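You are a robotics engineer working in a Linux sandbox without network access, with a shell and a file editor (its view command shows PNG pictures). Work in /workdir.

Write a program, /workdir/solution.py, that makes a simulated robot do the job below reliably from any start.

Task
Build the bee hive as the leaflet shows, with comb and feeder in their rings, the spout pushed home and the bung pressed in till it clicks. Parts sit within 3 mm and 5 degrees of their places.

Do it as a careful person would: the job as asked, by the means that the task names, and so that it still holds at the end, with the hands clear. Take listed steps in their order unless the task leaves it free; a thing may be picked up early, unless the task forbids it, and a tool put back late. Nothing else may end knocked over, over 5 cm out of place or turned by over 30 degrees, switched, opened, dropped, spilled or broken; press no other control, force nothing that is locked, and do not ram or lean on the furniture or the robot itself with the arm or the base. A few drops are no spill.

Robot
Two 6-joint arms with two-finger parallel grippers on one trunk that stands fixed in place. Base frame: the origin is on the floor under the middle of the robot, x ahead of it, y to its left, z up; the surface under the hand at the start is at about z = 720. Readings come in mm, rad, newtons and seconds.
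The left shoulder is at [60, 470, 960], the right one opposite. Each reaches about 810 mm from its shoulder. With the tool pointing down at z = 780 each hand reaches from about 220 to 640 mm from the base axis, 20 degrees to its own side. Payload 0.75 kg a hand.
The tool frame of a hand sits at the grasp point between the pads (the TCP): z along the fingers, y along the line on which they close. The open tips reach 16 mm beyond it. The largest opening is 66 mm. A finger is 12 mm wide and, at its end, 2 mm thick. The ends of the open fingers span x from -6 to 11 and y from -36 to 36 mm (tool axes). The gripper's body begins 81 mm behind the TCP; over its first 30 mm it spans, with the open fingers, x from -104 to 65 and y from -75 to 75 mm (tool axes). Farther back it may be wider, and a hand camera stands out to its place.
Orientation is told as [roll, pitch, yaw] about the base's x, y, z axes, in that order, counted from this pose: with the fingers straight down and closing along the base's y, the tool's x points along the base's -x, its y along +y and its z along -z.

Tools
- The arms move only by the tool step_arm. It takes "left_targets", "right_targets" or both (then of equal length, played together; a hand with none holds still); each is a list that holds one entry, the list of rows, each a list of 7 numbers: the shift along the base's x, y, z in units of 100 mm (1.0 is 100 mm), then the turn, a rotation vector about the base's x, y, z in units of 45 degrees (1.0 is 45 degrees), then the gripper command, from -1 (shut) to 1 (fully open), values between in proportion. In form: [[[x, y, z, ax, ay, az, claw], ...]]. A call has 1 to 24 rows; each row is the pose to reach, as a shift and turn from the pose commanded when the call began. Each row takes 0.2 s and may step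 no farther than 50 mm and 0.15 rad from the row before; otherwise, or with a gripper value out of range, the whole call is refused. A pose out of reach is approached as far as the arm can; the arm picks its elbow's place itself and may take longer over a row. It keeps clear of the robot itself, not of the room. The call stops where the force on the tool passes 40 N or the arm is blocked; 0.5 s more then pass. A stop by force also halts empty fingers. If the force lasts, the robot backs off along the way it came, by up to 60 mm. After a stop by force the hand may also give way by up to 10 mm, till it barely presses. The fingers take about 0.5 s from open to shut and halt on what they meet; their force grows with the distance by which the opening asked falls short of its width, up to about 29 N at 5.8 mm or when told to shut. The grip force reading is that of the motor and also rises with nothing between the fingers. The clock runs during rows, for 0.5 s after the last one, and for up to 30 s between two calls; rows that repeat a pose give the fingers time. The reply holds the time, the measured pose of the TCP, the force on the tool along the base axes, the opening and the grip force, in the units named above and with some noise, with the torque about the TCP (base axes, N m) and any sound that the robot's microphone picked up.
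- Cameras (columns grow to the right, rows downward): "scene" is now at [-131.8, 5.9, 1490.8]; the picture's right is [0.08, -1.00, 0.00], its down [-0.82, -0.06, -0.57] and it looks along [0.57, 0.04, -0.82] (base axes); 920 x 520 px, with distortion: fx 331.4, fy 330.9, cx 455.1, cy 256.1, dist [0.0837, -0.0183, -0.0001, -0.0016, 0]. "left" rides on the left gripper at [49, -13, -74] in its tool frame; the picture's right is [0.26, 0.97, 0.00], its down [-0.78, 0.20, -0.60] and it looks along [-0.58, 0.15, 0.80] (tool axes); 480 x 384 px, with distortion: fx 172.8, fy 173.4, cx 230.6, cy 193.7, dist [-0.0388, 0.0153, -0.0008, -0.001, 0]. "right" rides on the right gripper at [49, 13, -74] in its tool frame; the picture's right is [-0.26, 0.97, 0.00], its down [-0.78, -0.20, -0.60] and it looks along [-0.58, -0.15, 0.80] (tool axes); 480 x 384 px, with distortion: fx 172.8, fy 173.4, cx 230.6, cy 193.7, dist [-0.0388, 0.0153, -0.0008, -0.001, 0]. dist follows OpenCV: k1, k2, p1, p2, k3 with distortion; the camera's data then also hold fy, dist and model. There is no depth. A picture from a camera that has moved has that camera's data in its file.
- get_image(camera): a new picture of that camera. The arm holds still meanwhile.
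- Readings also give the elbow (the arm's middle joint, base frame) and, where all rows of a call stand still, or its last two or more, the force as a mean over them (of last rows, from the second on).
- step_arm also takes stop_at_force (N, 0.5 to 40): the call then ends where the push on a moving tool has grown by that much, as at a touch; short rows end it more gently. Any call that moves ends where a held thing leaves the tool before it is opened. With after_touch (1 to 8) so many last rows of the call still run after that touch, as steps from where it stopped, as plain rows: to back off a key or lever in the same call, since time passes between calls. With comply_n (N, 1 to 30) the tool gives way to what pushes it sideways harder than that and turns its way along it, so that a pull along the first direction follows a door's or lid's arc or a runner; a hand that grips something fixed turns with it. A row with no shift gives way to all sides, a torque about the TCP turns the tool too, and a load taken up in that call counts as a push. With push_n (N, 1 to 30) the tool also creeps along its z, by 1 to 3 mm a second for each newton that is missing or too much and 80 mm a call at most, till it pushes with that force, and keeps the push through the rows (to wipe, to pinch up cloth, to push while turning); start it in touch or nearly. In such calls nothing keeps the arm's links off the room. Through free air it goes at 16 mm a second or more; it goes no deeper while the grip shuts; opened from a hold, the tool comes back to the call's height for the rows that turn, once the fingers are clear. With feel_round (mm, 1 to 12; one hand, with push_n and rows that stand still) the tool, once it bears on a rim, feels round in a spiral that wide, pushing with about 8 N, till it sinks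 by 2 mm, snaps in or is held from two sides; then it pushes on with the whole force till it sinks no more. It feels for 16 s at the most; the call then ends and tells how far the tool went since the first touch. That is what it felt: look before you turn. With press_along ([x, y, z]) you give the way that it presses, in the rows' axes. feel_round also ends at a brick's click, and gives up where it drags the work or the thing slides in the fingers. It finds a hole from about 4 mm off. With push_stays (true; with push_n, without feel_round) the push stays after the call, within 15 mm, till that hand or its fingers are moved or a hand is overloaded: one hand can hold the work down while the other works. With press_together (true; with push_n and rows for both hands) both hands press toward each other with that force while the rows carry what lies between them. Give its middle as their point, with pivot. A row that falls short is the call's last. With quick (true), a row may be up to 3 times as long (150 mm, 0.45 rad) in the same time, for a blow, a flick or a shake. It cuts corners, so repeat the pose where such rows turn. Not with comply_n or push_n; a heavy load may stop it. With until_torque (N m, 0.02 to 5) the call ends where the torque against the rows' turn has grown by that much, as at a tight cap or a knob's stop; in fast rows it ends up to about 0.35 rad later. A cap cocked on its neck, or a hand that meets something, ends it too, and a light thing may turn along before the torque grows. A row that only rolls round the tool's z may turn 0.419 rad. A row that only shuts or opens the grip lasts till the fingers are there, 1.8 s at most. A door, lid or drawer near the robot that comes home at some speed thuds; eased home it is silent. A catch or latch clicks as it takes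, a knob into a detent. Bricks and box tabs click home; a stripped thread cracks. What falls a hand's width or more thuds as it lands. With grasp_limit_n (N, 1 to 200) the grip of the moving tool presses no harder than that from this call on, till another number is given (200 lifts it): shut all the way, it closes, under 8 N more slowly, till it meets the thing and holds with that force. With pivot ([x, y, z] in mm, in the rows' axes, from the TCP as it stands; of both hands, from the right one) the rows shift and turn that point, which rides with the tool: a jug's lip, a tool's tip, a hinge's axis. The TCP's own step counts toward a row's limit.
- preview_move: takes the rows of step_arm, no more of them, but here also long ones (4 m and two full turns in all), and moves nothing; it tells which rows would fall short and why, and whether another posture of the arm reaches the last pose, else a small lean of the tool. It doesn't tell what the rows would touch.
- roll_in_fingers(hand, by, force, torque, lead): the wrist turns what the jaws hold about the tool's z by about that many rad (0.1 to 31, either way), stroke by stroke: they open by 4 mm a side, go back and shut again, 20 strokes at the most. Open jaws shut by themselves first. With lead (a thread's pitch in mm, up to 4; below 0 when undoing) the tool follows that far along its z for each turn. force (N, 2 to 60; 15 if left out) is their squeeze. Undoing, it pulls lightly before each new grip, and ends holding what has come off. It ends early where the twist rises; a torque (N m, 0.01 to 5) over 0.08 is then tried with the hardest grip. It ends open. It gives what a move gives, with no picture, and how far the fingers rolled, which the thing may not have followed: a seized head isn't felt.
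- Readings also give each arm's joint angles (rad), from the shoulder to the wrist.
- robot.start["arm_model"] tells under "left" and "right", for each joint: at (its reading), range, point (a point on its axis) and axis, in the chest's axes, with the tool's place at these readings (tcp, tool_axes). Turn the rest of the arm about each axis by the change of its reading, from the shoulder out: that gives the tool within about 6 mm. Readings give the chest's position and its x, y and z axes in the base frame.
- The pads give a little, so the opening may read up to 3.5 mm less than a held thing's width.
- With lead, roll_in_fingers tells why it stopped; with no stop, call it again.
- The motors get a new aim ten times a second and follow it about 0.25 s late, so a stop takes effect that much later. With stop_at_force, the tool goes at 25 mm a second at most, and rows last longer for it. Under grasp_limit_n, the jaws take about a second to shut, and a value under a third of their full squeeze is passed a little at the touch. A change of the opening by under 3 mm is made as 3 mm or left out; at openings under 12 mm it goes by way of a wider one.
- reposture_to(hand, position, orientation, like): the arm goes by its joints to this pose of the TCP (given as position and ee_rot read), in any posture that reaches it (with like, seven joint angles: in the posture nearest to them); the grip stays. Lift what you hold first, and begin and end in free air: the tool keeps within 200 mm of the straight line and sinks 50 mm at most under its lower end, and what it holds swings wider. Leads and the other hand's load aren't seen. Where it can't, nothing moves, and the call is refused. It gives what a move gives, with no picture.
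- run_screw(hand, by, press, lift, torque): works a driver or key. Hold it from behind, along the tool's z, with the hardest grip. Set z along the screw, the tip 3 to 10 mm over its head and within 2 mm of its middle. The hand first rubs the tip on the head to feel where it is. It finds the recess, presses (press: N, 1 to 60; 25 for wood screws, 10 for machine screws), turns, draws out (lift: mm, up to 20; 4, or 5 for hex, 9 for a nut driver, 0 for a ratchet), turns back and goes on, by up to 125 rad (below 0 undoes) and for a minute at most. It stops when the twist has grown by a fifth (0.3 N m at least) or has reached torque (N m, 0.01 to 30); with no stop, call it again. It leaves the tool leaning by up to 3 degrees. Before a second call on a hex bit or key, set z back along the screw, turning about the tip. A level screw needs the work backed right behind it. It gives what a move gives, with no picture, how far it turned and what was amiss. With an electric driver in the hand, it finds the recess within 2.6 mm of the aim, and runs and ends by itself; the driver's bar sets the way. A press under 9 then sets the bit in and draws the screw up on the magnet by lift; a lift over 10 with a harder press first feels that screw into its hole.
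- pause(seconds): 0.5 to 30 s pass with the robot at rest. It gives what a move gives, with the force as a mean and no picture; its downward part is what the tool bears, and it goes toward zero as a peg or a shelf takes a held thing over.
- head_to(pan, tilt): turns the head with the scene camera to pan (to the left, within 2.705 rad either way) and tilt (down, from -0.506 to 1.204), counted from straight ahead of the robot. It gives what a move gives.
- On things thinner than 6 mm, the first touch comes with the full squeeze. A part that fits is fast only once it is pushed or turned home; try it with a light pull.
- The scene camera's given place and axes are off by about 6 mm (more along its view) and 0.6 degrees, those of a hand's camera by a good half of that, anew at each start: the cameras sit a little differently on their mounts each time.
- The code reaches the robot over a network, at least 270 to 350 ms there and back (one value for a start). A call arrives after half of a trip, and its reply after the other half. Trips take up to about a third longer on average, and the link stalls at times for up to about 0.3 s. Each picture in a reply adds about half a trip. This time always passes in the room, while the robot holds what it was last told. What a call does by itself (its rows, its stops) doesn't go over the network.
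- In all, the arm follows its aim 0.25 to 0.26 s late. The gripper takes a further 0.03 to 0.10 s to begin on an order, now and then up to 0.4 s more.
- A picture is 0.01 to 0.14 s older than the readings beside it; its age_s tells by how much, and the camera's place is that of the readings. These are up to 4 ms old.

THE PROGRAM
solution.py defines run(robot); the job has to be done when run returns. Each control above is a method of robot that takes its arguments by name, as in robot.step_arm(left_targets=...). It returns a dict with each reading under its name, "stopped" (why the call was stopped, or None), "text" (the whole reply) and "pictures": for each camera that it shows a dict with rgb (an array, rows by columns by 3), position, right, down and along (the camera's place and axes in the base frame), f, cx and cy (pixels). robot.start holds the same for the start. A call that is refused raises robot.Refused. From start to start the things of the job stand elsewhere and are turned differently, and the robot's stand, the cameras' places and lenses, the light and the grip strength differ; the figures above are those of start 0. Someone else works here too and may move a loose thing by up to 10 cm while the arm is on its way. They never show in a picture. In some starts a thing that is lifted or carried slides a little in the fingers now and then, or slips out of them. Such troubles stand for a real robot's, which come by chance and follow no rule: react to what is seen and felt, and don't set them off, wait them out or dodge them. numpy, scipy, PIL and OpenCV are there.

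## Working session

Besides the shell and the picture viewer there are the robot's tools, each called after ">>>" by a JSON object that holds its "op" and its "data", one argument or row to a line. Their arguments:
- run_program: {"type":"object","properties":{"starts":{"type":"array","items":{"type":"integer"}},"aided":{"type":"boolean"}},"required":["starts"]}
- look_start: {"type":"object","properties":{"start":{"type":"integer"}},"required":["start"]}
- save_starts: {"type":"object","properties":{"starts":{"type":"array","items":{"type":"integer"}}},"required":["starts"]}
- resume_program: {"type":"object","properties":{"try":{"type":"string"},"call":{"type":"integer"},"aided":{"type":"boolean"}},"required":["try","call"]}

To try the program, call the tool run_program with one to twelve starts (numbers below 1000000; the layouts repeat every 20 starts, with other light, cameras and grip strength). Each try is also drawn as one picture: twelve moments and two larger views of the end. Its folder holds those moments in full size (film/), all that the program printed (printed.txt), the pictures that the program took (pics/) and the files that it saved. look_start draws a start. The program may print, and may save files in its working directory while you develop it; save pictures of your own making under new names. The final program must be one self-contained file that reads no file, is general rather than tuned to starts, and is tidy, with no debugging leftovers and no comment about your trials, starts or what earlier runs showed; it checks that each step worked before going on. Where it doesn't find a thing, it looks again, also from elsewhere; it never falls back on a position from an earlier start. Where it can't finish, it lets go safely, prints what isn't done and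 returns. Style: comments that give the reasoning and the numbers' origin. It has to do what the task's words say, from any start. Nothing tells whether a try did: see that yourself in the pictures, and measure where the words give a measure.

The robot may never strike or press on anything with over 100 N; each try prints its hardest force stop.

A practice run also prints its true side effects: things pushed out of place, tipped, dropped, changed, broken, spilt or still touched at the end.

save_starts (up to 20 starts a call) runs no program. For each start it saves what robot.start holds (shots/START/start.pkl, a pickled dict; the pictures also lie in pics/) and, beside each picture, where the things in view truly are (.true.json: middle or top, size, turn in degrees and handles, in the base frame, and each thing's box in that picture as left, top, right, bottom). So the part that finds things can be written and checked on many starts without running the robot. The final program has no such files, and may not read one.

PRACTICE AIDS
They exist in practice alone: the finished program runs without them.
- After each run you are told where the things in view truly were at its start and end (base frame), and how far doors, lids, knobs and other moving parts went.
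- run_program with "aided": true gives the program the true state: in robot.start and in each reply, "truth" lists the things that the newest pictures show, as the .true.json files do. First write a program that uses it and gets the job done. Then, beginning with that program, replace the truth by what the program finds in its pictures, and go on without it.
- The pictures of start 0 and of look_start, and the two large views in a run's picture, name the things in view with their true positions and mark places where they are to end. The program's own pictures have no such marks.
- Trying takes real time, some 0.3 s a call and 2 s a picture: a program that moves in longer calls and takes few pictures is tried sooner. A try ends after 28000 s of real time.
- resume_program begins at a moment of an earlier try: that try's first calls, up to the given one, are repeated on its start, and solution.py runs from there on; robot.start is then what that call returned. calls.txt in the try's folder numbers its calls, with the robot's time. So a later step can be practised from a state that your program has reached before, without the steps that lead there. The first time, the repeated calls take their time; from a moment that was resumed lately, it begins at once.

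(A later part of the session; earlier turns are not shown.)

```bash
cd /workdir/dev; cat > d3.py <<'E'
from lib import *
np.set_printoptions(precision=1,suppress=True,linewidth=220,formatter={'float':lambda x:'%6.1f'%x})
for run in sys.argv[1:]:
  for e in Run(run).log:
    if e['kind']=='cmd':
        c=e['commands']; lastmove=(c[-1]-c[-2]) if len(c)>1 else c[-1]*0
        print(e['n'],e['side'][0],'%2d'%len(c),'last',np.clip(lastmove*1e3,-99,99),'lag',(c[-1]-e['q1'])*1e3,'moved',np.clip((e['q1']-e['q0'])*1e3,-99,99))
E
python3 d3.py 011 012
```

```text
1 l 14 last [ -81.9  -63.9   70.1    0.0   -7.9  -81.7] lag [  17.7   -3.3   25.4  -19.0  -23.5   20.1] moved [ -99.0  -99.0   99.0   12.8  -83.6  -99.0]
2 r 11 last [ -73.1  -68.0   51.9   -0.5   14.2  -72.6] lag [   2.4   -6.6   20.2  -10.1   -8.6    1.7] moved [ -99.0  -99.0   99.0    4.7   99.0  -99.0]
4 l 11 last [  81.0   71.3    4.5  -46.7  -74.4   99.0] lag [   5.3   -4.5    8.0   -3.6   -5.7    4.7] moved [  99.0   99.0   47.2  -99.0  -99.0   99.0]
6 l 15 last [ -20.2   32.7  -57.2   40.9    2.5  -99.0] lag [   4.6  -26.8   52.6  -26.8  -66.5    0.9] moved [ -99.0   99.0  -99.0   99.0   99.0  -99.0]
8 l  9 last [  72.3   16.3  -13.2  -94.0   -6.6    5.4] lag [  10.6   28.8  -28.5  -20.8   15.1   44.0] moved [  99.0   99.0  -87.1  -99.0  -72.2    2.1]
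10 l 28 last [   0.0   87.4   15.0   27.2  -68.3  -38.3] lag [  -6.8    1.0   57.4   52.9  -89.4  -80.3] moved [ -99.0  -99.0   99.0   99.0  -99.0   99.0]
13 l 32 last [   0.0   60.1  -29.4   -1.4  -40.0   31.1] lag [  22.1   -6.7   65.0  -28.1  -78.1   77.8] moved [  99.0   99.0  -99.0  -99.0   99.0  -99.0]
16 l 21 last [ -53.8  -73.2   44.6   31.8    3.7   63.7] lag [ -32.0  -27.5   48.3   19.8  -26.9  -41.6] moved [ -99.0  -99.0   99.0   99.0   99.0   99.0]
17 r 11 last [  -7.9   99.0  -33.9   51.9  -78.1  -22.6] lag [ -12.1   -2.9  -14.5   -5.7   10.3   -7.0] moved [ -71.8   99.0  -99.0   99.0  -99.0  -99.0]
19 r 10 last [  68.6    6.8  -28.1  -85.2   11.3   99.0] lag [   2.4    5.6   -0.8   14.6  -16.6   19.0] moved [  99.0   71.7  -99.0  -99.0   99.0   99.0]
21 r 16 last [ -38.5  -31.2   51.3   42.9   -9.1  -99.0] lag [  13.0  -14.4   48.6   -8.4  -79.6   -9.8] moved [ -99.0  -99.0   99.0   99.0  -60.5  -99.0]
23 r 13 last [  72.0   49.9  -83.4  -41.0   10.8   99.0] lag [   1.4  -13.0    1.6    3.7   -8.4   14.0] moved [  99.0   99.0  -99.0  -99.0   99.0   99.0]
25 r 19 last [ -20.5   -5.0   29.0   32.5   12.1   83.1] lag [ -21.8  -11.9   49.2   48.6  -58.3  -53.0] moved [ -99.0  -93.5   99.0   99.0   99.0   99.0]
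27 r 39 last [   0.0   99.0   10.3  -30.1  -92.3   58.5] lag [  -5.3    7.1   24.8    5.5  -43.6    5.8] moved [  99.0  -99.0   99.0  -99.0  -99.0  -99.0]
30 r 28 last [ -25.8  -28.9  -11.4   17.2   25.8   87.9] lag [ -34.1  -39.3   19.5    9.9  -31.1  -28.5] moved [ -99.0  -99.0  -99.0   99.0   99.0   99.0]
34 r 19 last [  34.8   77.9  -58.7   20.4  -19.7  -95.0] lag [   7.3  -13.2    1.6    2.7  -16.5  -10.5] moved [  99.0   99.0  -99.0   99.0  -99.0  -99.0]
36 r  3 last [  10.9    2.3   21.6    4.8  -40.5   -3.3] lag [  10.9   17.6   -3.0   -2.2   -1.3    0.9] moved [  15.9    1.6   58.5   14.6  -84.5  -10.6]
37 r  2 last [   5.2    0.0    0.0   -1.2  -11.7   -1.9] lag [   5.0   15.9    3.5   -0.2    2.5    1.8] moved [   4.5    0.1    6.5   -3.6  -17.5   -6.3]
38 r  2 last [   0.0    0.0  -16.0    1.3   18.1    7.2] lag [   3.6   16.1  -10.1    0.5    6.8    5.1] moved [   0.6   -0.1  -14.5    3.4   14.7    4.6]
39 r  4 last [   5.1   14.2   -2.6    0.0  -11.7    1.4] lag [   2.7   16.2   -2.3   -1.4   -1.4    5.5] moved [  17.6   40.9  -12.2    3.9  -39.4    1.1]
40 r  2 last [   0.0    0.0    6.9   -9.6    2.5    7.0] lag [   4.5   16.7    6.4   -6.1    4.0    5.3] moved [   0.5   -0.7    9.0   -6.0    1.9    4.3]
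41 r  1 last [   0.0    0.0    0.0    0.0    0.0   -0.0] lag [   4.3   15.9    9.5    0.3   -5.2   -1.3] moved [   0.7    0.1   -1.0   -2.8    8.6    3.8]
42 r 37 last [  -2.0   22.5  -45.7   -5.6   41.0   53.5] lag [ -15.9  -55.1  140.0   -9.6 -131.5   39.9] moved [  99.0   99.0  -99.0  -99.0   -3.6   99.0]
44 r  1 last [   0.0    0.0    0.0   -0.0    0.0    0.0] lag [   4.4    8.4    6.6    4.4   -5.0    4.2] moved [  -9.4    7.6  -16.6   -7.4    9.0   -1.2]
45 r  7 last [   5.4  -18.2    4.1    0.8   15.1    0.4] lag [   8.1  -17.7    1.9   -4.2    7.5    9.2] moved [  29.2  -99.0   69.9   11.0   68.5    2.5]
47 r  7 last [ -14.2  -29.9   57.4   38.7  -57.3  -99.0] lag [   3.5  -17.0   19.7  -31.4  -18.0   12.8] moved [ -93.5  -99.0   99.0   99.0  -99.0  -99.0]
34 r 18 last [  37.0   78.4  -53.9   22.2  -28.2  -92.4] lag [  11.4   -9.2  -11.2   -4.3   -9.3   -0.7] moved [  99.0   99.0  -99.0   99.0  -99.0  -99.0]
36 r  3 last [  12.1    7.0   14.6    2.4  -44.0   -6.4] lag [   6.2   18.7   -1.1    1.4    2.2   -2.3] moved [  23.0   10.2   42.2    6.2  -94.8  -13.7]
37 r  2 last [   0.0    0.0    0.0    3.9   -5.3   -5.6] lag [   5.5   10.9   10.4    5.6   -4.9   -4.7] moved [  -0.5    5.1   -0.4    0.9   -3.8   -3.5]
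38 r  2 last [   0.0    0.0  -14.1    1.0   13.5    1.4] lag [   4.7   15.8   -1.7    0.8   -0.4    4.2] moved [   0.3    0.2  -20.9    2.7   17.3   -0.2]
39 r  5 last [   4.0   11.5   -1.5    0.6  -10.6    1.1] lag [   1.2   19.6    3.3    5.3    1.8   -0.6] moved [  19.8   40.6  -15.6   -1.0  -49.9    7.4]
40 r  2 last [   0.0    0.0   18.1   -7.0    0.0    3.9] lag [   5.2   19.7    4.5  -10.5    0.9    7.8] moved [  -0.2   -3.7   22.1    0.9   -4.9   -1.3]
41 r  2 last [   0.0    2.0    0.0   -6.5    0.5    3.6] lag [   4.8   16.6    6.3   -7.2    0.7    6.5] moved [   0.2   -1.0    2.2   -1.8    3.2   -0.3]
42 r  2 last [   0.0    0.0    0.0   -6.8   -3.1    5.4] lag [   2.8   15.9    4.9   -1.6   -3.5    4.6] moved [   2.2   -2.3    3.6   -7.7   -3.0    3.4]
43 r  2 last [  -6.0    3.5    0.0   13.8   -3.8   -9.2] lag [  -7.8   15.9    9.4    8.3   -8.5   -8.4] moved [  -2.5    1.2   -0.9    8.0    1.3   -3.4]
44 r  2 last [   0.0    0.0    0.0   -5.7   -4.0    4.0] lag [  -4.3   14.1    7.4   -8.4   -6.2    4.8] moved [   0.1   -0.5    1.1    0.1   -1.2    1.7]
45 r  2 last [   0.0    0.0    0.0   -5.7   -3.9    2.1] lag [  -4.2   13.0    8.9   -8.2   -5.1    4.7] moved [  -0.0    0.6   -0.4   -0.1   -2.1   -0.0]
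46 r  1 last [   0.0    0.0    0.0    0.0    0.0   -0.0] lag [  -4.3   14.8   10.0    3.8   -2.9   -9.9] moved [   0.1   -1.2   -1.5   -6.4   -0.5   12.4]
48 r  4 last [  10.4   -1.1    4.7   -5.0  -31.1   89.4] lag [  18.3   -9.4    5.9   15.0  -10.4    3.9] moved [  15.7  -11.8   22.2  -23.8  -88.7   99.0]
50 r  5 last [  12.9    0.0    2.4  -12.7  -25.3   81.0] lag [   7.2  -15.3   14.5    9.3   -0.7   -5.6] moved [  46.7   -5.7   14.9  -46.4  -99.0   99.0]
52 r  5 last [   9.8    4.3   -7.4  -24.7  -11.0   87.7] lag [   9.8    9.6    4.2  -10.0   -1.0   16.5] moved [  33.2   17.9  -32.0  -78.1  -60.9   99.0]
54 r  5 last [   9.3    9.1  -18.3  -35.6    4.8   96.7] lag [   4.3   22.4  -17.5   -3.7    0.3    2.4] moved [  37.8   21.1  -47.5  -99.0   -0.4   99.0]
56 r  8 last [  -8.9   -1.0    2.9   23.5   20.3  -94.3] lag [ -21.1  -13.3    8.5    2.1   13.8  -21.9] moved [ -52.6  -41.1   85.5   99.0   54.9  -99.0]
58 r  8 last [  -9.8   10.0  -19.9   -6.7   38.7  -76.4] lag [ -30.1   14.7   -7.0  -21.6   13.1    1.8] moved [ -58.7   50.2  -98.7   81.3   99.0  -99.0]
60 r  2 last [   0.0  -18.1    0.4   -3.4   16.3    7.7] lag [   6.0  -19.5  -14.4   13.9    1.9   12.6] moved [ -11.0  -14.6   24.8  -20.2   18.4   -2.0]
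63 r  8 last [  10.2   -4.3    4.4  -20.2  -28.1   94.5] lag [  14.3  -31.0   13.6   15.2   -9.9   -7.3] moved [  46.2  -37.5   71.8  -81.0  -99.0   99.0]
65 r  8 last [  11.8    9.4  -22.8  -37.4    9.5   99.0] lag [  -2.0   -0.9    2.9   25.0   -8.5  -18.2] moved [  84.3   47.1  -99.0  -99.0  -61.4   99.0]
67 r  8 last [  -9.9   -3.6    4.2   27.6   21.1  -96.9] lag [   1.9  -27.9   23.2  -29.0  -16.7    5.4] moved [ -81.8  -50.2   91.2   99.0   76.2  -99.0]
69 r  8 last [  -6.8    6.8  -15.5   -2.5   32.5  -75.0] lag [   3.2    8.7   15.1  -25.7  -19.2   12.3] moved [ -69.1   42.1  -99.0   55.7   99.0  -99.0]
71 r  3 last [   4.1    5.7   11.8   -9.8  -19.6    4.3] lag [   8.2   26.6   -7.9  -11.5    4.5   15.1] moved [   4.9    0.1   42.6  -11.1  -48.1   -4.1]
72 r  1 last [   0.0    0.0    0.0    0.0    0.0   -0.0] lag [   4.4   16.7   10.0   -1.0  -14.6    1.3] moved [   0.6   -0.7   -0.0   -2.0   10.6    1.7]
73 r  7 last [  -6.2  -15.7   -2.4   -2.5   19.0    1.3] lag [  -6.2  -27.7   28.6   -2.2   -5.0   -4.6] moved [ -35.8  -93.6  -30.5  -16.1   99.0   12.1]
75 r  3 last [   2.5   84.5  -99.0   -9.5   99.0  -90.3] lag [   8.5   13.1  -14.0  -13.6    6.3   -0.5] moved [   1.4   99.0  -99.0   -8.3   99.0  -99.0]
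77 r  4 last [   7.8   10.1    9.6   -1.1  -22.9    0.0] lag [   3.4   28.3  -17.1   -4.5   13.1    2.3] moved [  24.8   14.1   63.3   -2.1  -89.1   -5.9]
78 r  2 last [   0.0    0.0    0.0   -2.9   -4.4    2.2] lag [   4.8   14.4    1.1   -1.3    3.8    4.6] moved [   0.2    1.6    8.9   -4.1  -11.6    0.1]
79 r  2 last [   0.0    0.0  -16.9    0.0   15.2    4.7] lag [   5.3   11.3   14.7   -2.0  -14.2   -6.9] moved [  -0.3    4.7  -40.2   -0.6   32.8   14.2]
80 r  2 last [   0.0    8.0    0.0    0.0   -1.6   -6.1] lag [   4.7   15.7   -5.4   -3.2    9.3   -1.2] moved [   0.3    5.9   -3.1    0.7  -14.2   -7.4]
81 r  2 last [   0.0    0.0    0.0   -2.5   17.9    3.7] lag [   4.2   13.5  -22.2   -4.8    1.2    5.6] moved [   0.8    0.1   13.7   -0.2   20.1    0.6]
82 r  2 last [   0.0    0.0    0.0   -1.4  -18.6   -1.1] lag [   4.9   13.6   -7.1   -2.0    2.0   -1.8] moved [   0.1   -0.0   -1.4   -1.9  -24.1   -1.8]
83 r  4 last [   3.8   12.3    0.0    2.8   -9.6   -0.7] lag [   7.5   28.6  -10.3   -1.8   -0.3    0.7] moved [   8.9   22.4   23.2   13.1  -34.2   -6.2]
84 r  2 last [   0.0    3.1    0.0    3.0  -12.0   -4.4] lag [   4.5   16.0   10.8    4.1   -5.2   -2.4] moved [   0.5    0.7   -0.8    1.4  -10.2   -4.5]
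85 r  2 last [   0.0    2.7    0.0    0.0   -1.3    1.1] lag [   4.9   17.4    7.1    1.7    1.6    2.6] moved [   0.1   -1.1    2.9    0.9   -6.4    1.1]
86 r  2 last [   0.0    2.3    0.0   -0.5    2.7   -0.4] lag [   5.5   14.5   12.4   -4.7    2.8   -2.4] moved [  -0.5    1.4   -2.4    1.6    3.3   -0.6]
87 r  2 last [   0.0    2.2    0.0   -1.0    1.4    0.0] lag [   3.7   12.0   19.5    1.8   -4.8   -3.4] moved [   1.3    3.9   -9.5   -5.3    9.6    0.8]
88 r  2 last [   0.0    2.7    0.0    0.0   -1.0    2.9] lag [   5.1   16.2    9.5   -2.9   -1.9    5.8] moved [  -0.1    0.1    0.5    0.3   -2.5   -0.4]
89 r  2 last [   0.0    2.4    0.0    0.0    1.1    3.0] lag [   5.7   16.5    8.5   -4.7    5.0    7.1] moved [  -0.7   -0.5    1.5    2.1   -0.4   -1.5]
90 r  1 last [   0.0    0.0    0.0    0.0    0.0   -0.0] lag [   4.9   13.7   11.3   -4.3    0.4   -6.9] moved [   0.1   -0.1   -1.3    1.8    3.0    9.5]
93 r  8 last [   9.3  -11.2   23.6   -8.1  -38.3   77.8] lag [   4.8  -13.8   14.8   16.9   -0.0    7.8] moved [  51.2  -99.0   99.0  -28.3  -99.0   99.0]
95 r  8 last [  10.2    2.0  -22.6  -27.6  -15.8   99.0] lag [   0.8   16.5   -4.2    0.0   -8.0    4.8] moved [  66.7  -13.9   31.0  -99.0  -99.0   99.0]
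97 r  8 last [  -8.0    6.2  -11.7   11.4   31.6  -81.0] lag [ -10.0   14.7   -4.2  -16.9    9.4  -31.3] moved [ -62.0   17.6  -32.0   99.0   99.0  -99.0]
99 r  8 last [  -5.1   20.0  -40.3   -8.8   46.6  -70.2] lag [ -13.0   30.8  -34.6  -11.3   16.0    5.0] moved [ -44.9   99.0  -99.0   -9.9   99.0  -99.0]
```

```bash
cd /workdir/dev; cat > d4.py <<'E'
from lib import *
np.set_printoptions(precision=1,suppress=True,linewidth=220,formatter={'float':lambda x:'%6.1f'%x})
R=Run(sys.argv[1]); prev=None; C={}
for e in R.log:
    if e['kind']!='call': continue
    rep=e['rep']
    if e['f']=='get_image':
        c=e['kw']['camera']
        if c in SIDES and 0: print('   pic',(Picture(c,dict(e['pic'],rgb=np.zeros((2,2,3)))).told[:3,3]-(read_pose(prev,c)@np.r_[49,13*MIRROR[c],-74,1])[:3]))
        continue
    if e['f']=='step_arm' and prev:
        side=[s for s in SIDES if s+'_targets' in e['kw']][0]; rows=e['kw'][side+'_targets'][0]; r=np.array(rows[-1])
        A,B=read_pose(prev,side),read_pose(rep,side)
        if side not in C: C[side]=pose(DOWN[:3,:3],A[:3,3])
        C[side]=pose(rot(r[3:6]*45*DEG)@C[side][:3,:3],C[side][:3,3]+100*r[:3])
        print(e['n'],side[0],'%2d'%len(rows),'dt %.1f'%(rep['t']-prev['t']),'cmd',r[:3]*100,'err',B[:3,3]-A[:3,3]-r[:3]*100,rotvec(B[:3,:3]@(rot(r[3:6]*45*DEG)@A[:3,:3]).T)*1e3,'cum',B[:3,3]-C[side][:3,3],(inverse(side,C[side])-inverse(side,B))*1e3)
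    prev=rep
E
python3 d4.py 011; grep -n "" ../runs/011*/calls.txt | head -3; python3 - <<'E'
import sys; sys.path.insert(0,'/workdir/dev')
from lib import *
R=Run('011')
print([e['rep']['text'] for e in R.log if e['kind']=='call' and e['n']==44][0])
E
```

```text
2 l 15 dt 3.9 cmd [  -3.5  401.2   14.3] err [   0.1    0.1    6.9] [ -18.7    1.0   -4.4] cum [   0.1    0.1    6.9] [   0.8  -12.5   32.2   -0.5  -34.8    7.6]
3 r 12 dt 3.2 cmd [ -96.5 -282.4   64.8] err [   2.6    1.5    4.6] [  10.0   -5.0    0.3] cum [   2.6    1.5    4.6] [  -8.0  -17.2   27.9    1.2  -21.6   -2.7]
5 l 12 dt 12.2 cmd [  97.5 -219.6 -227.3] err [  -1.0    2.2    0.5] [   5.5   -6.8    6.1] cum [  -1.5    2.2    7.1] [   3.2   17.3    4.3  -14.8  -26.9   22.0]
7 l 16 dt 5.0 cmd [ 192.3  -82.7   -0.1] err [  -5.6   -0.4   -8.9] [   6.0   30.8   -2.6] cum [  -7.0    1.9   -1.8] [  -3.4    5.0  -10.5    4.3  -23.6   -6.1]
9 l 10 dt 3.7 cmd [-127.9 -201.6  -13.8] err [   2.5    4.4    0.5] [   6.0   14.6  -19.5] cum [  -4.6    6.3   -1.3] [  -0.8   10.5  -16.1  -15.0  -23.3   22.8]
11 l 24 dt 6.5 cmd [ 150.5  301.8    8.8] err [  -0.7   -4.9   -9.2] [  35.6   51.4    9.1] cum [  -5.3    1.3  -10.5] [  -0.1  -17.2    2.2    0.3  -22.2   10.6]
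12 l  6 dt 2.0 cmd [   3.3   44.9  -43.1] err [   1.7   -1.8   14.5] [  -2.6  -20.5   13.4] cum [  -3.6   -0.5    4.0] [  -0.1   11.8   -3.8   -3.6  -21.4    2.8]
14 l 24 dt 7.2 cmd [-158.0 -169.5   13.1] err [   0.4    5.8   -2.0] [  -1.7   27.7   14.6] cum [  -3.3    5.3    2.0] [   5.7    9.8  -12.9  -10.5  -15.3    4.8]
15 l 10 dt 2.8 cmd [ -50.1  -38.7  -38.2] err [   0.2    0.4    2.5] [   2.2   16.3  -14.2] cum [  -3.1    5.7    4.5] [   2.0   16.0  -21.4   -5.4  -15.4   18.7]
17 l 22 dt 5.9 cmd [-107.7  353.5  301.4] err [   4.9   -5.1    2.1] [  25.0   12.4    7.9] cum [   1.9    0.6    6.6] [   0.4  -16.1   33.9    2.8  -29.8   12.4]
18 r 12 dt 3.4 cmd [ 287.5   33.3 -243.8] err [  -8.1    4.8   -4.7] [   1.3   10.5   -4.9] cum [  -7.2    5.6   -1.1] [ -10.6    8.3  -16.2    7.5  -10.2  -15.8]
20 r 11 dt 3.9 cmd [ -15.7  209.8   25.4] err [   2.6   -7.3   -2.1] [ -20.8    1.8   12.5] cum [  -4.6   -1.8   -3.2] [   0.3   -0.3   -7.3   -8.4  -12.5   16.8]
22 r 17 dt 5.2 cmd [-136.2 -198.9   12.0] err [   3.2    2.9    2.9] [  21.3   34.3   -2.7] cum [  -1.4    1.1   -0.3] [  -3.7  -10.1   14.4   11.0  -27.6  -12.6]
24 r 14 dt 4.4 cmd [  68.8  373.2  -16.8] err [  -1.9   -4.5   -4.1] [ -19.1   -0.5    9.4] cum [  -3.4   -3.4   -4.4] [   3.6   -5.8    0.6  -13.5  -21.8   21.8]
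26 r 20 dt 5.7 cmd [ -94.9 -164.8  -48.7] err [  -1.2    2.8   -1.0] [ -44.0   23.1   27.5] cum [  -4.6   -0.6   -5.4] [  -7.6  -17.1    5.3   10.5  -13.7    3.5]
28 r 24 dt 6.7 cmd [ -65.3  -90.9   11.1] err [   3.6   -1.3    6.1] [ -24.3   49.1  -25.1] cum [  -1.0   -1.9    0.6] [   8.4   -9.6   11.2   -9.3  -26.3    1.7]
29 r 16 dt 4.0 cmd [ -28.1  -56.6  -30.9] err [   2.0    1.7    6.9] [  24.1   25.9   -0.3] cum [   1.0   -0.2    7.5] [   6.2   19.9    8.8  -15.6  -29.3   28.0]
31 r 24 dt 6.3 cmd [  10.8  -86.7  253.3] err [  -2.7    2.3   -8.3] [  -3.3   37.6   20.7] cum [  -1.7    2.1   -0.8] [  -8.4  -13.5    7.6   -1.4  -21.6   17.7]
32 r  5 dt 1.8 cmd [ -23.8  -10.9   40.0] err [   0.6   -0.2    0.9] [  -9.3    2.5   -6.9] cum [  -1.1    2.0    0.1] [  -8.1  -14.9   10.9   -1.2  -23.6   11.1]
35 r 20 dt 6.3 cmd [ 188.4  398.5 -277.3] err [  -1.9   -6.6   -0.6] [  -6.5   41.9  -16.6] cum [  -2.9   -4.7   -0.5] [   1.1   -2.9    5.3   10.1  -30.3  -11.2]
37 r  4 dt 2.3 cmd [ -10.9    7.2  -20.6] err [   4.8   -0.4    3.0] [   9.0   -5.8   -4.8] cum [   1.8   -5.1    2.5] [   8.2   -3.7   16.9    7.3  -32.2   -9.3]
38 r  3 dt 1.4 cmd [   0.7    1.9   -0.6] err [  -0.7    0.0   -1.7] [   2.4    0.5    1.0] cum [   1.2   -5.1    0.8] [   8.1   -3.6   10.3    4.2  -25.8   -4.7]
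39 r  3 dt 1.5 cmd [   3.0    4.6   10.3] err [  -2.8   -2.8   -5.8] [  -8.0    3.5    5.3] cum [  -1.7   -7.9   -5.0] [   7.5   -2.4  -11.5    6.6  -15.2    3.7]
40 r  5 dt 1.8 cmd [  -3.9    7.2  -22.2] err [  -0.1    2.1    2.3] [   5.4    0.5    4.7] cum [  -1.8   -5.8   -2.8] [   6.0   -4.0   -1.4    2.5  -21.9    5.8]
41 r  3 dt 1.4 cmd [  -6.1   -8.1   -7.9] err [   4.2    5.6    5.4] [  21.6  -14.9   -3.4] cum [   2.4   -0.2    2.6] [   5.5   -4.1   15.7   -6.2  -13.8    7.9]
42 r  3 dt 1.6 cmd [   0.0    0.0    0.0] err [  -1.3   -0.9    0.1] [  -6.6    5.6    1.2] cum [   1.1   -1.1    2.7] [   4.8   -4.2   16.7   -3.4  -22.4    4.1]
43 r 24 dt 5.6 cmd [ -54.8   76.0    2.9] err [   0.5   -7.4   -3.9] [ -26.5   12.3   -4.7] cum [   1.6   -8.6   -1.2] [  12.0    7.9  -15.5   -9.8  -12.3   20.0]
44 r 14 dt 3.7 cmd [  44.3   -5.6   -0.2] err [ -13.0   11.1   -0.4] [ -10.1   -5.2   19.9] cum [ -11.4    2.6   -1.6] [ -15.5    9.0  -20.5   -9.3   -5.1    9.0]
45 r  3 dt 1.6 cmd [   0.0    0.0    0.0] err [   6.5   -3.3    0.8] [  -4.1   -6.8   -9.2] cum [  -4.9   -0.7   -0.8] [  -6.1    1.4   -4.0   -1.9  -14.0   10.2]
46 r  8 dt 2.5 cmd [ -25.4    8.4   69.2] err [   5.2   -6.2  -16.7] [ -17.2   11.1   -6.2] cum [   0.3   -6.9  -17.5] [   7.0  -26.9   -3.2   -3.0   -5.2   14.7]
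48 r  8 dt 7.0 cmd [   6.7   -9.3   -0.8] err [  -5.9    2.9    1.4] [   4.1   34.5   -3.5] cum [  -5.6   -4.0  -16.1] [  -3.0  -26.3    2.3   -3.2  -19.2    3.3]
1:1 1.3 s head_to
2:2 5.2 s step_arm
3:3 8.4 s step_arm
t: 120.7
left_position: [276.9, 461.2, 1087.3]
left_ee_rot: [-0.019, 0.023, 0.12]
left_wrist_force: [0.4, 1.3, 0.3]
left_ft_torque: [0.01, 0.04, 0.02]
left_opening: 66.1
left_gripper_force: 0.0
left_joint angles: [0.021, -0.452, 0.0, 1.92, 0.023, 1.695, 0.143]
left_elbow: [-17.2, 472.0, 1256.0]
right_position: [428.0, 20.2, 765.1]
right_ee_rot: [-0.052, -0.314, -0.044]
right_wrist_force: [-4.9, -6.7, 2.6]
right_ft_torque: [0.36, 0.11, 0.11]
right_opening: 7.3
right_gripper_force: 33.2
right_joint angles: [1.023, 1.154, 0.0, 0.661, -0.318, 1.234, 1.166]
right_elbow: [215.0, -215.0, 1027.1]
right joints allow a turn about the tool's z of: [1.745, -4.189]
chest position: [-0.1, 0.0, 960.1]
chest axes: [[1.0, 0.0, 0.0001], [0.0, 1.0, 0.0], [-0.0001, 0.0, 1.0]]
head pan, tilt: [0.0, 0.801]
```

```bash
cd /workdir/dev; cat > d5.py <<'E'
from lib import *
from scipy.optimize import least_squares
np.set_printoptions(precision=1,suppress=True,linewidth=220,formatter={'float':lambda x:'%6.1f'%x})
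def series(log,side):
    out=[]; C=None
    for e in log:
        if e['kind']!='call' or e['f']=='get_image': continue
        rep=e['rep']
        if C is None: C=pose(DOWN[:3,:3],read_pose(rep,side)[:3,3]); continue
        if side+'_targets' in e['kw']:
            rows=np.array(e['kw'][side+'_targets'][0]); Cs=[C]+[pose(rot(r[3:6]*45*DEG)@C[:3,:3],C[:3,3]+100*r[:3]) for r in rows]; C=Cs[-1]
            out.append((e['n'],Cs,inverse(side,read_pose(rep,side)),rep[side+'_opening']))
    return out
if __name__=='__main__':
  A=Run('011').log; B=Run('012').log
  log=[e for e in A if e['n']<=34]+[e for e in B if e['n']>34]
  for side in SIDES:
    S=series(log,side)
    def lags(p): return np.array([inverse(side,shift(*p)@Cs[-1])-q for n,Cs,q,o in S])
    free=np.array([o>25 for *_,o in S])
    r=least_squares(lambda p:(lags(p)[free]-lags(p)[free].mean(0)).ravel()*1e3,np.zeros(3),diff_step=None,x_scale=1); print(side,r.x,lags(r.x)[free].mean(0)*1e3)
    L=lags(r.x)
    for (n,Cs,q,o),l in zip(S,L):
        qs=np.array([inverse(side,shift(*r.x)@c) for c in Cs]); d=np.diff(qs,axis=0); d=d[np.abs(d).max(1)>1e-5]
        print(n,'%2d'%len(Cs),'*' if o<25 else ' ','q',q*100,'lag',l*1e3,'last',d[-1]*1e3 if len(d) else '')
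E
python3 d5.py
```

```text
left [  -0.4    1.3   10.5] [  -1.5  -13.4   -6.9   -3.8   -0.9    5.5]
2 16   q [  -2.3  -47.1  193.3    1.6  167.1   -2.3] lag [  -5.2  -10.0   -4.9   -0.4   -0.1    2.2] last [ -84.9  -62.9   68.9    1.3   -6.3  -84.7]
5 13   q [  78.7   26.1  198.3  -45.0   92.9  117.3] lag [   1.6   -7.8   -0.9   -4.6   -0.3    3.6] last [  80.7   70.2    5.9  -46.8  -74.6  119.6]
7 17   q [  49.5   76.2  111.8   15.0  103.4 -109.5] lag [  -5.2  -11.3  -16.6    2.7   -1.2   -4.0] last [ -19.4   37.5  -66.2   37.5   11.0 -156.9]
9 11   q [ 107.0   88.0  103.0  -58.5   96.0 -109.0] lag [  -1.3  -10.0  -13.1   -7.7   -9.0   10.1] last [  71.3   14.5  -10.1  -93.2  -10.3    3.5]
11 25   q [  33.2   63.9  142.0   13.2   73.5   73.6] lag [  -2.3  -35.9   -2.8   -2.0    1.6   12.4] last [ -32.7  -11.0   17.9   31.6  -10.8   79.2]
12  7   q [  23.3   65.9  150.2   25.3   63.0   94.8] lag [  -2.4   -9.9   -4.2   -9.8    0.5    8.8] last [   0.0   40.0   12.7    8.8  -36.0  -14.3]
14 25   q [  85.5   82.5  115.6  -36.6  144.6  -69.7] lag [   4.7  -11.1  -10.4   -9.9    1.4   -2.9] last [  30.7   11.3  -15.9  -32.0   35.1  -77.7]
15 11   q [ 107.4  100.6  105.8  -59.8  159.1 -118.1] lag [   1.5  -10.3   -6.5   -5.7   -6.2   12.0] last [   0.1   56.7  -24.1    1.1  -42.3   31.3]
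17 23   q [   2.5  -44.8  191.5    2.1  169.2   14.1] lag [  -5.3  -13.9   -3.0    2.9    5.0    7.5] last [ -50.2  -71.7   44.0   31.0    3.0   68.4]
right [   2.1    0.9    6.6] [   2.1   -3.6  -11.5   -2.7   -1.4    8.1]
3 13   q [  -0.7  -46.8  193.8    0.7  166.4   -0.5] lag [  -3.8   -8.1   -0.9    1.1   -2.0    1.7] last [ -74.0  -67.4   51.3    0.7   14.9  -73.3]
18 13   q [  -8.2   55.3  161.0   53.5   87.1  -22.9] lag [  -8.2    1.9  -30.8   -1.7    6.9    0.5] last [  -7.7   99.8  -33.4   51.6  -78.2  -22.3]
20 12   q [  53.7   62.6  134.6  -24.8   99.5  125.6] lag [  -0.3   -1.7  -28.6   -4.6    9.3    9.4] last [  68.5    8.5  -29.9  -85.0   14.0  164.0]
22 18   q [  -5.8   15.9  207.1   40.9   93.9 -124.9] lag [  -0.7  -18.4   -1.6    3.8   -6.4    2.5] last [ -37.4  -30.2   49.1   37.0   -4.7 -160.8]
24 15   q [  80.7   78.8  105.8   -9.0  108.3    3.1] lag [   1.9   -4.5  -24.8  -11.7    2.0   17.2] last [  71.6   51.5  -86.1  -41.5   13.4  106.6]
26 21   q [  45.4   69.4  154.0   44.7  136.5  158.5] lag [  -7.8  -24.4   -8.0    8.4    4.9   12.6] last [ -20.6   -4.2   27.0   33.3   15.2   84.5]
28 25   q [  58.9   40.3  194.7   -6.5  122.3  -85.2] lag [   7.3  -19.6   -1.6   -9.1   -3.5   -1.0] last [   7.7  -11.9   20.3  -25.4  -10.2 -110.3]
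29 17   q [  69.9   31.6  226.8  -44.6   95.8 -234.8] lag [   4.0    2.8   -0.2   -8.4   -6.4   12.5] last [  -0.0  119.4   12.7  -27.9  -90.1   57.7]
31 25   q [  13.4  -32.7  197.6   -6.7  158.5  -29.7] lag [  -6.0   -7.6  -19.7   -1.3   -0.1   18.6] last [ -25.6  -27.6  -12.1   18.3   26.3   87.9]
32  6   q [   2.9  -44.1  192.8    0.7  169.2    5.8] lag [  -4.3   -5.8  -18.1   -1.1   -3.7   15.0] last [ -25.7  -28.3  -11.3   18.7   25.6   87.9]
35 20   q [  65.2   91.7  101.2   39.1  121.9 -151.5] lag [   4.3    0.1  -28.5    0.7   -3.4    5.6] last [  36.8   78.7  -54.9   22.4  -27.0  -92.4]
37  5   q [  67.3   92.6  105.5   39.6  112.5 -152.9] lag [   7.2    0.6  -14.8    0.9   -0.9    5.6] last [  12.1    6.3   16.4    2.2  -44.9   -6.9]
38  4   q [  67.3   93.1  105.5   39.6  112.2 -153.2] lag [   7.7   -4.4  -14.5    3.5   -1.9    4.0] last [  -0.0    0.1   -0.0    4.0   -5.4   -5.5]
39  4   q [  67.3   93.1  103.4   39.9  113.9 -153.3] lag [   7.4   -2.4  -29.5    1.6    2.1   11.4] last [  -0.0    0.9  -15.6    1.0   14.0    1.7]
40  7   q [  69.3   97.2  101.8   39.8  108.9 -152.5] lag [   3.6   -1.6  -12.3    3.8   -2.0    7.3] last [   4.0   10.8   -0.1    0.5  -11.2    0.9]
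41  4   q [  69.2   96.8  104.0   39.9  108.4 -152.6] lag [   3.7    0.9    4.0   -9.6    2.5   11.6] last [  -0.0   -0.6   18.9   -7.0   -0.2    3.7]
42  4   q [  69.3   96.7  104.2   39.7  108.7 -152.7] lag [   3.5    1.4    1.7  -14.2    7.3   15.4] last [   0.0    1.9    0.1   -6.4    0.5    3.5]
43  4   q [  69.5   96.5  104.6   39.0  108.4 -152.3] lag [   1.3    3.8   -2.0  -13.4    0.4   17.5] last [   0.0    0.0   -0.0   -6.9   -3.0    5.4]
44  4   q [  69.2   96.6  104.5   39.8  108.6 -152.7] lag [ -11.4    6.2   -1.2   -2.6   -4.8    7.0] last [  -6.0    3.4    0.1   13.8   -4.0   -8.9]
45  4   q [  69.2   96.6  104.6   39.8  108.4 -152.5] lag [ -11.4    6.8   -2.3  -13.6   -7.6   14.4] last [   0.0    0.0   -0.0   -5.8   -4.0    3.9]
46  4   q [  69.2   96.6  104.6   39.8  108.2 -152.5] lag [ -11.3    6.2   -1.9  -19.3   -9.3   16.5] last [   0.0    0.0   -0.0   -5.8   -3.9    2.1]
47  4 * q [  69.3   96.5  104.4   39.1  108.2 -151.3] lag [ -11.4    7.4   -0.5  -13.0   -8.9    4.1] last 
49  6 * q [  70.8   95.3  106.6   36.7   99.3 -125.3] lag [  12.6  -13.3   -7.5   -2.9  -11.9   12.1] last [  10.9   -0.5    3.3   -7.6  -29.5   91.8]
51  7 * q [  75.5   94.8  108.1   32.1   88.1  -93.6] lag [  16.5  -11.3   -5.6   -0.4   -7.6   10.8] last [  13.3    0.5    1.4  -15.4  -24.7   83.1]
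53  7 * q [  78.8   96.5  104.9   24.3   82.0  -61.2] lag [  22.1   14.7  -12.6  -13.5   -4.5   28.5] last [  10.1    4.6   -7.9  -26.4  -10.7   88.9]
55  7 * q [  82.6   98.7  100.2   10.7   82.0  -22.8] lag [  21.1   23.2  -24.3  -14.7    4.9   27.8] last [   9.2    9.7  -19.5  -35.5    6.2   96.5]
57 10 * q [  77.3   94.5  108.7   33.4   87.5  -92.6] lag [  -5.4  -10.2    2.6   -1.6    6.3   -3.1] last [  -9.0   -1.4    3.6   24.8   19.7  -95.4]
59 10 * q [  71.4   99.6   98.9   41.6  111.0 -152.7] lag [ -30.4   19.8  -13.0  -25.2   12.7    0.4] last [  -9.8    9.9  -19.6   -6.5   38.3  -76.6]
61  4 * q [  70.3   98.1  101.4   39.5  112.9 -152.9] lag [ -19.5  -15.9  -16.9   -7.7   10.7   15.3] last [  -0.0  -18.2    0.6   -3.1   16.3    7.2]
64 10 * q [  74.8   94.5  108.3   31.1   90.8  -92.7] lag [   5.8  -30.5  -13.7   -4.1   -4.8   15.8] last [  10.7   -3.6    3.0  -23.2  -26.6   96.8]
66 10 * q [  83.2   99.2   98.2    7.6   84.6  -20.5] lag [   4.5   -8.0  -34.6   -7.1    3.2   14.4] last [  12.5   11.5  -26.8  -40.9   13.7  108.1]
68 10 * q [  75.0   94.1  107.3   36.1   92.2  -94.6] lag [  -6.3  -45.6  -14.1    0.1    0.7    1.4] last [ -11.0   -2.0    1.2   30.8   25.4  -97.5]
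70 10 * q [  68.1   98.4   96.7   41.7  115.9 -153.1] lag [  -7.5  -12.9  -22.9    4.4   -0.9    0.2] last [  -8.0    9.4  -20.3    0.7   37.7  -75.5]
72  5 * q [  68.6   98.4  101.0   40.6  111.1 -153.5] lag [   5.7   -6.3  -14.2   -4.5   -2.7   16.2] last [   4.1    4.5   14.0   -9.9  -20.4    3.4]
73  4   q [  68.7   98.3  101.0   40.4  112.1 -153.3] lag [   5.1   -5.5  -14.2   -2.6  -13.3   14.5] last 
74  9   q [  65.1   88.9   97.9   38.8  123.3 -152.1] lag [  -5.7  -35.8  -18.6   -1.2   -5.4   10.7] last [  -6.2  -14.2   -5.1   -2.3   20.1    1.7]
76  5   q [  65.1  106.3   68.7   37.6  144.2 -170.2] lag [   6.0   -8.9  -15.5   -0.5   -5.2    1.2] last [   1.0   85.5 -147.1   -5.7  105.5  -91.2]
78  6   q [  67.4  108.0   74.2   37.2  136.0 -170.6] lag [   5.9   -5.4   -4.4    0.2   -7.4    2.8] last [   7.8    8.8   12.3   -1.2  -24.1   -0.6]
79  4   q [  67.4  108.2   75.1   36.8  134.8 -170.6] lag [   5.8   -7.0  -13.3    1.6    0.3   10.5] last [   0.0    0.0    0.0   -3.0   -4.4    2.1]
80  4   q [  67.4  108.7   71.1   36.7  138.1 -169.2] lag [   6.1   -8.2  -14.8    2.1   -7.9    2.1] last [  -0.0    1.7  -20.0   -0.0   16.5    5.3]
81  4   q [  67.4  109.2   70.8   36.8  136.7 -169.9] lag [   5.7   -9.0  -10.6    1.8   -2.5   -2.2] last [  -0.1    7.1    1.6    0.3   -2.2   -6.5]
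82  4   q [  67.5  109.3   72.2   36.8  138.7 -169.9] lag [   4.9   -9.3  -24.3   -0.4    2.2    6.2] last [  -0.0   -0.1   -0.0   -2.4   18.0    3.7]
83  4   q [  67.5  109.3   72.0   36.6  136.3 -170.1] lag [   4.8   -9.0  -22.8    0.1    0.5    1.5] last [   0.1    0.2    0.1   -1.6  -18.9   -1.2]
84  6   q [  68.4  111.5   74.3   37.9  132.9 -170.7] lag [   7.3    0.0  -13.4    0.9   -1.4    3.2] last [   3.8   10.9    2.7    2.8  -10.9   -1.1]
85  4   q [  68.5  111.6   74.3   38.0  131.8 -171.1] lag [   6.9    0.1  -12.4    1.9   -2.8    3.8] last [   0.0    2.9    0.7    3.0  -12.4   -4.4]
86  4   q [  68.5  111.5   74.6   38.1  131.2 -171.0] lag [   6.9    3.6  -14.8    0.8    2.0    9.0] last [   0.0    2.4    0.5   -0.0   -1.5    1.0]
87  4   q [  68.4  111.6   74.3   38.3  131.5 -171.1] lag [   7.3    4.2  -12.1   -6.0    8.2    3.7] last [  -0.0    2.1    0.4   -0.4    2.6   -0.5]
88  4   q [  68.6  112.0   73.4   37.7  132.5 -171.0] lag [   6.0    2.4   -2.2   -1.6   -0.1    2.7] last [  -0.0    2.1    0.3   -0.9    1.3   -0.1]
89  4   q [  68.5  112.0   73.4   37.8  132.3 -171.0] lag [   6.2    4.8   -2.3   -2.2   -5.6   11.1] last [   0.0    2.5    0.3   -0.1   -1.2    2.9]
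90  4   q [  68.5  111.9   73.6   38.0  132.2 -171.2] lag [   6.8    7.5   -3.6   -4.3    2.7   15.6] last [   0.0    2.2    0.3   -0.0    1.0    3.0]
91  4   q [  68.5  111.9   73.4   38.2  132.5 -170.2] lag [   6.8    7.7   -2.4   -6.1   -0.2    6.2] last 
94 10 * q [  73.5  101.0   95.3   35.2  102.4 -121.1] lag [  11.4  -16.2   -5.0   -1.4    1.0   23.0] last [   9.8  -10.6   22.2  -10.7  -36.8   79.9]
96 10 * q [  80.1   99.6   98.4   22.2   86.0  -57.1] lag [   8.7   16.0  -19.1   -6.4   -3.4   29.3] last [  10.4    2.8  -24.0  -29.2  -15.0  101.6]
98 10 * q [  73.9  101.4   95.2   39.2  102.3 -117.8] lag [  -7.5   14.6  -13.1  -14.1   10.7   -8.4] last [  -8.2    6.4  -12.1   12.1   32.0  -81.3]
100 10 * q [  69.4  111.4   74.6   38.2  132.1 -171.4] lag [ -15.4   21.5  -21.1  -24.4    7.3   -9.0] last [  -5.2   18.5  -37.1   -8.2   44.1  -71.7]
```

```bash
cd /workdir/dev; cat > d6.py <<'E'
from lib import *
R=Run('011'); tiles=[]
for n in (16,27):
    p=R.pic(n); side=p.camera
    e=[e for e in R.tracks if e['n']==36][0]; w=R.world(e); w0=R.world(R.tracks[0])
    c=side+' camera'; print(side,'mount',twist(inv(w0.local[c])@w.local[c])*np.r_[1,1,1,57,57,57],'sd',np.sqrt(w.P[w.slot[c],w.slot[c]].diagonal())*np.r_[1,1,1,57,57,57])
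    s=w.slot[side+' offset']; print(w.errors[side+' offset']/DEG,np.sqrt(w.P[s,s].diagonal())/DEG)
    k=5; im=cv2.resize(np.clip((p.rgb[:,:,::-1]/255)**.6*255,0,255).astype(np.uint8),None,fx=k,fy=k,interpolation=cv2.INTER_CUBIC)
    for ww,col in ((w0,(0,0,255)),(w,(0,255,0))):
        pts=[(FINGER_X+x*finger_size(z)[0],s*(33.05+y*finger_size(z)[1]),z) for z in np.arange(16,-20,-3) for s in (-1,1) for x,y in ((-1,0),(1,0),(1,1))]
        for u in p.pixels(apply(inv(ww.local[c]),np.array(pts))): cv2.circle(im,tuple(int(round(a*8)) for a in (u+.5)*k-.5),12,col,-1,cv2.LINE_AA,3)
    tiles.append(im[120*k:240*k,110*k:370*k])
cv2.imwrite('v.png',np.vstack(tiles))
_,W=shot(7)
for n in w.parts(): print(n,apply(w.pose(n),SHAPES[n].centre))
E
python3 d6.py
```

```text
left mount [ 5.    1.52 -4.15 -0.32  0.01  0.02] sd [0.91 0.95 1.36 0.16 0.25 0.3 ]
[ 0.4   0.16 -0.34 -2.13 -0.51 -5.34] [0.15 0.23 0.41 0.2  0.31 0.51]
right mount [-0.26 -0.42 -0.32  0.24  0.06  0.02] sd [0.92 1.04 1.18 0.19 0.25 0.3 ]
[-0.01  0.31 -0.51 -0.81 -0.31 -1.52] [0.16 0.22 0.38 0.17 0.3  0.49]
lid [ 576.36 -396.85  743.77]
blue frame [398.44 276.72 763.71]
green frame [580.17 155.68 756.26]
first yellow frame [ 576.84 -235.79  753.72]
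second yellow frame [ 416.69 -395.87  753.72]
floor [512.12 -40.51 744.47]
first board [ 498.31 -317.72  735.  ]
second board [498.26 231.51 735.01]
comb [578.09 336.84 743.21]
feeder [ 350.5  -194.61  738.91]
spout [417.65 152.53 738.94]
bung [ 313.76 -393.67  733.95]
```

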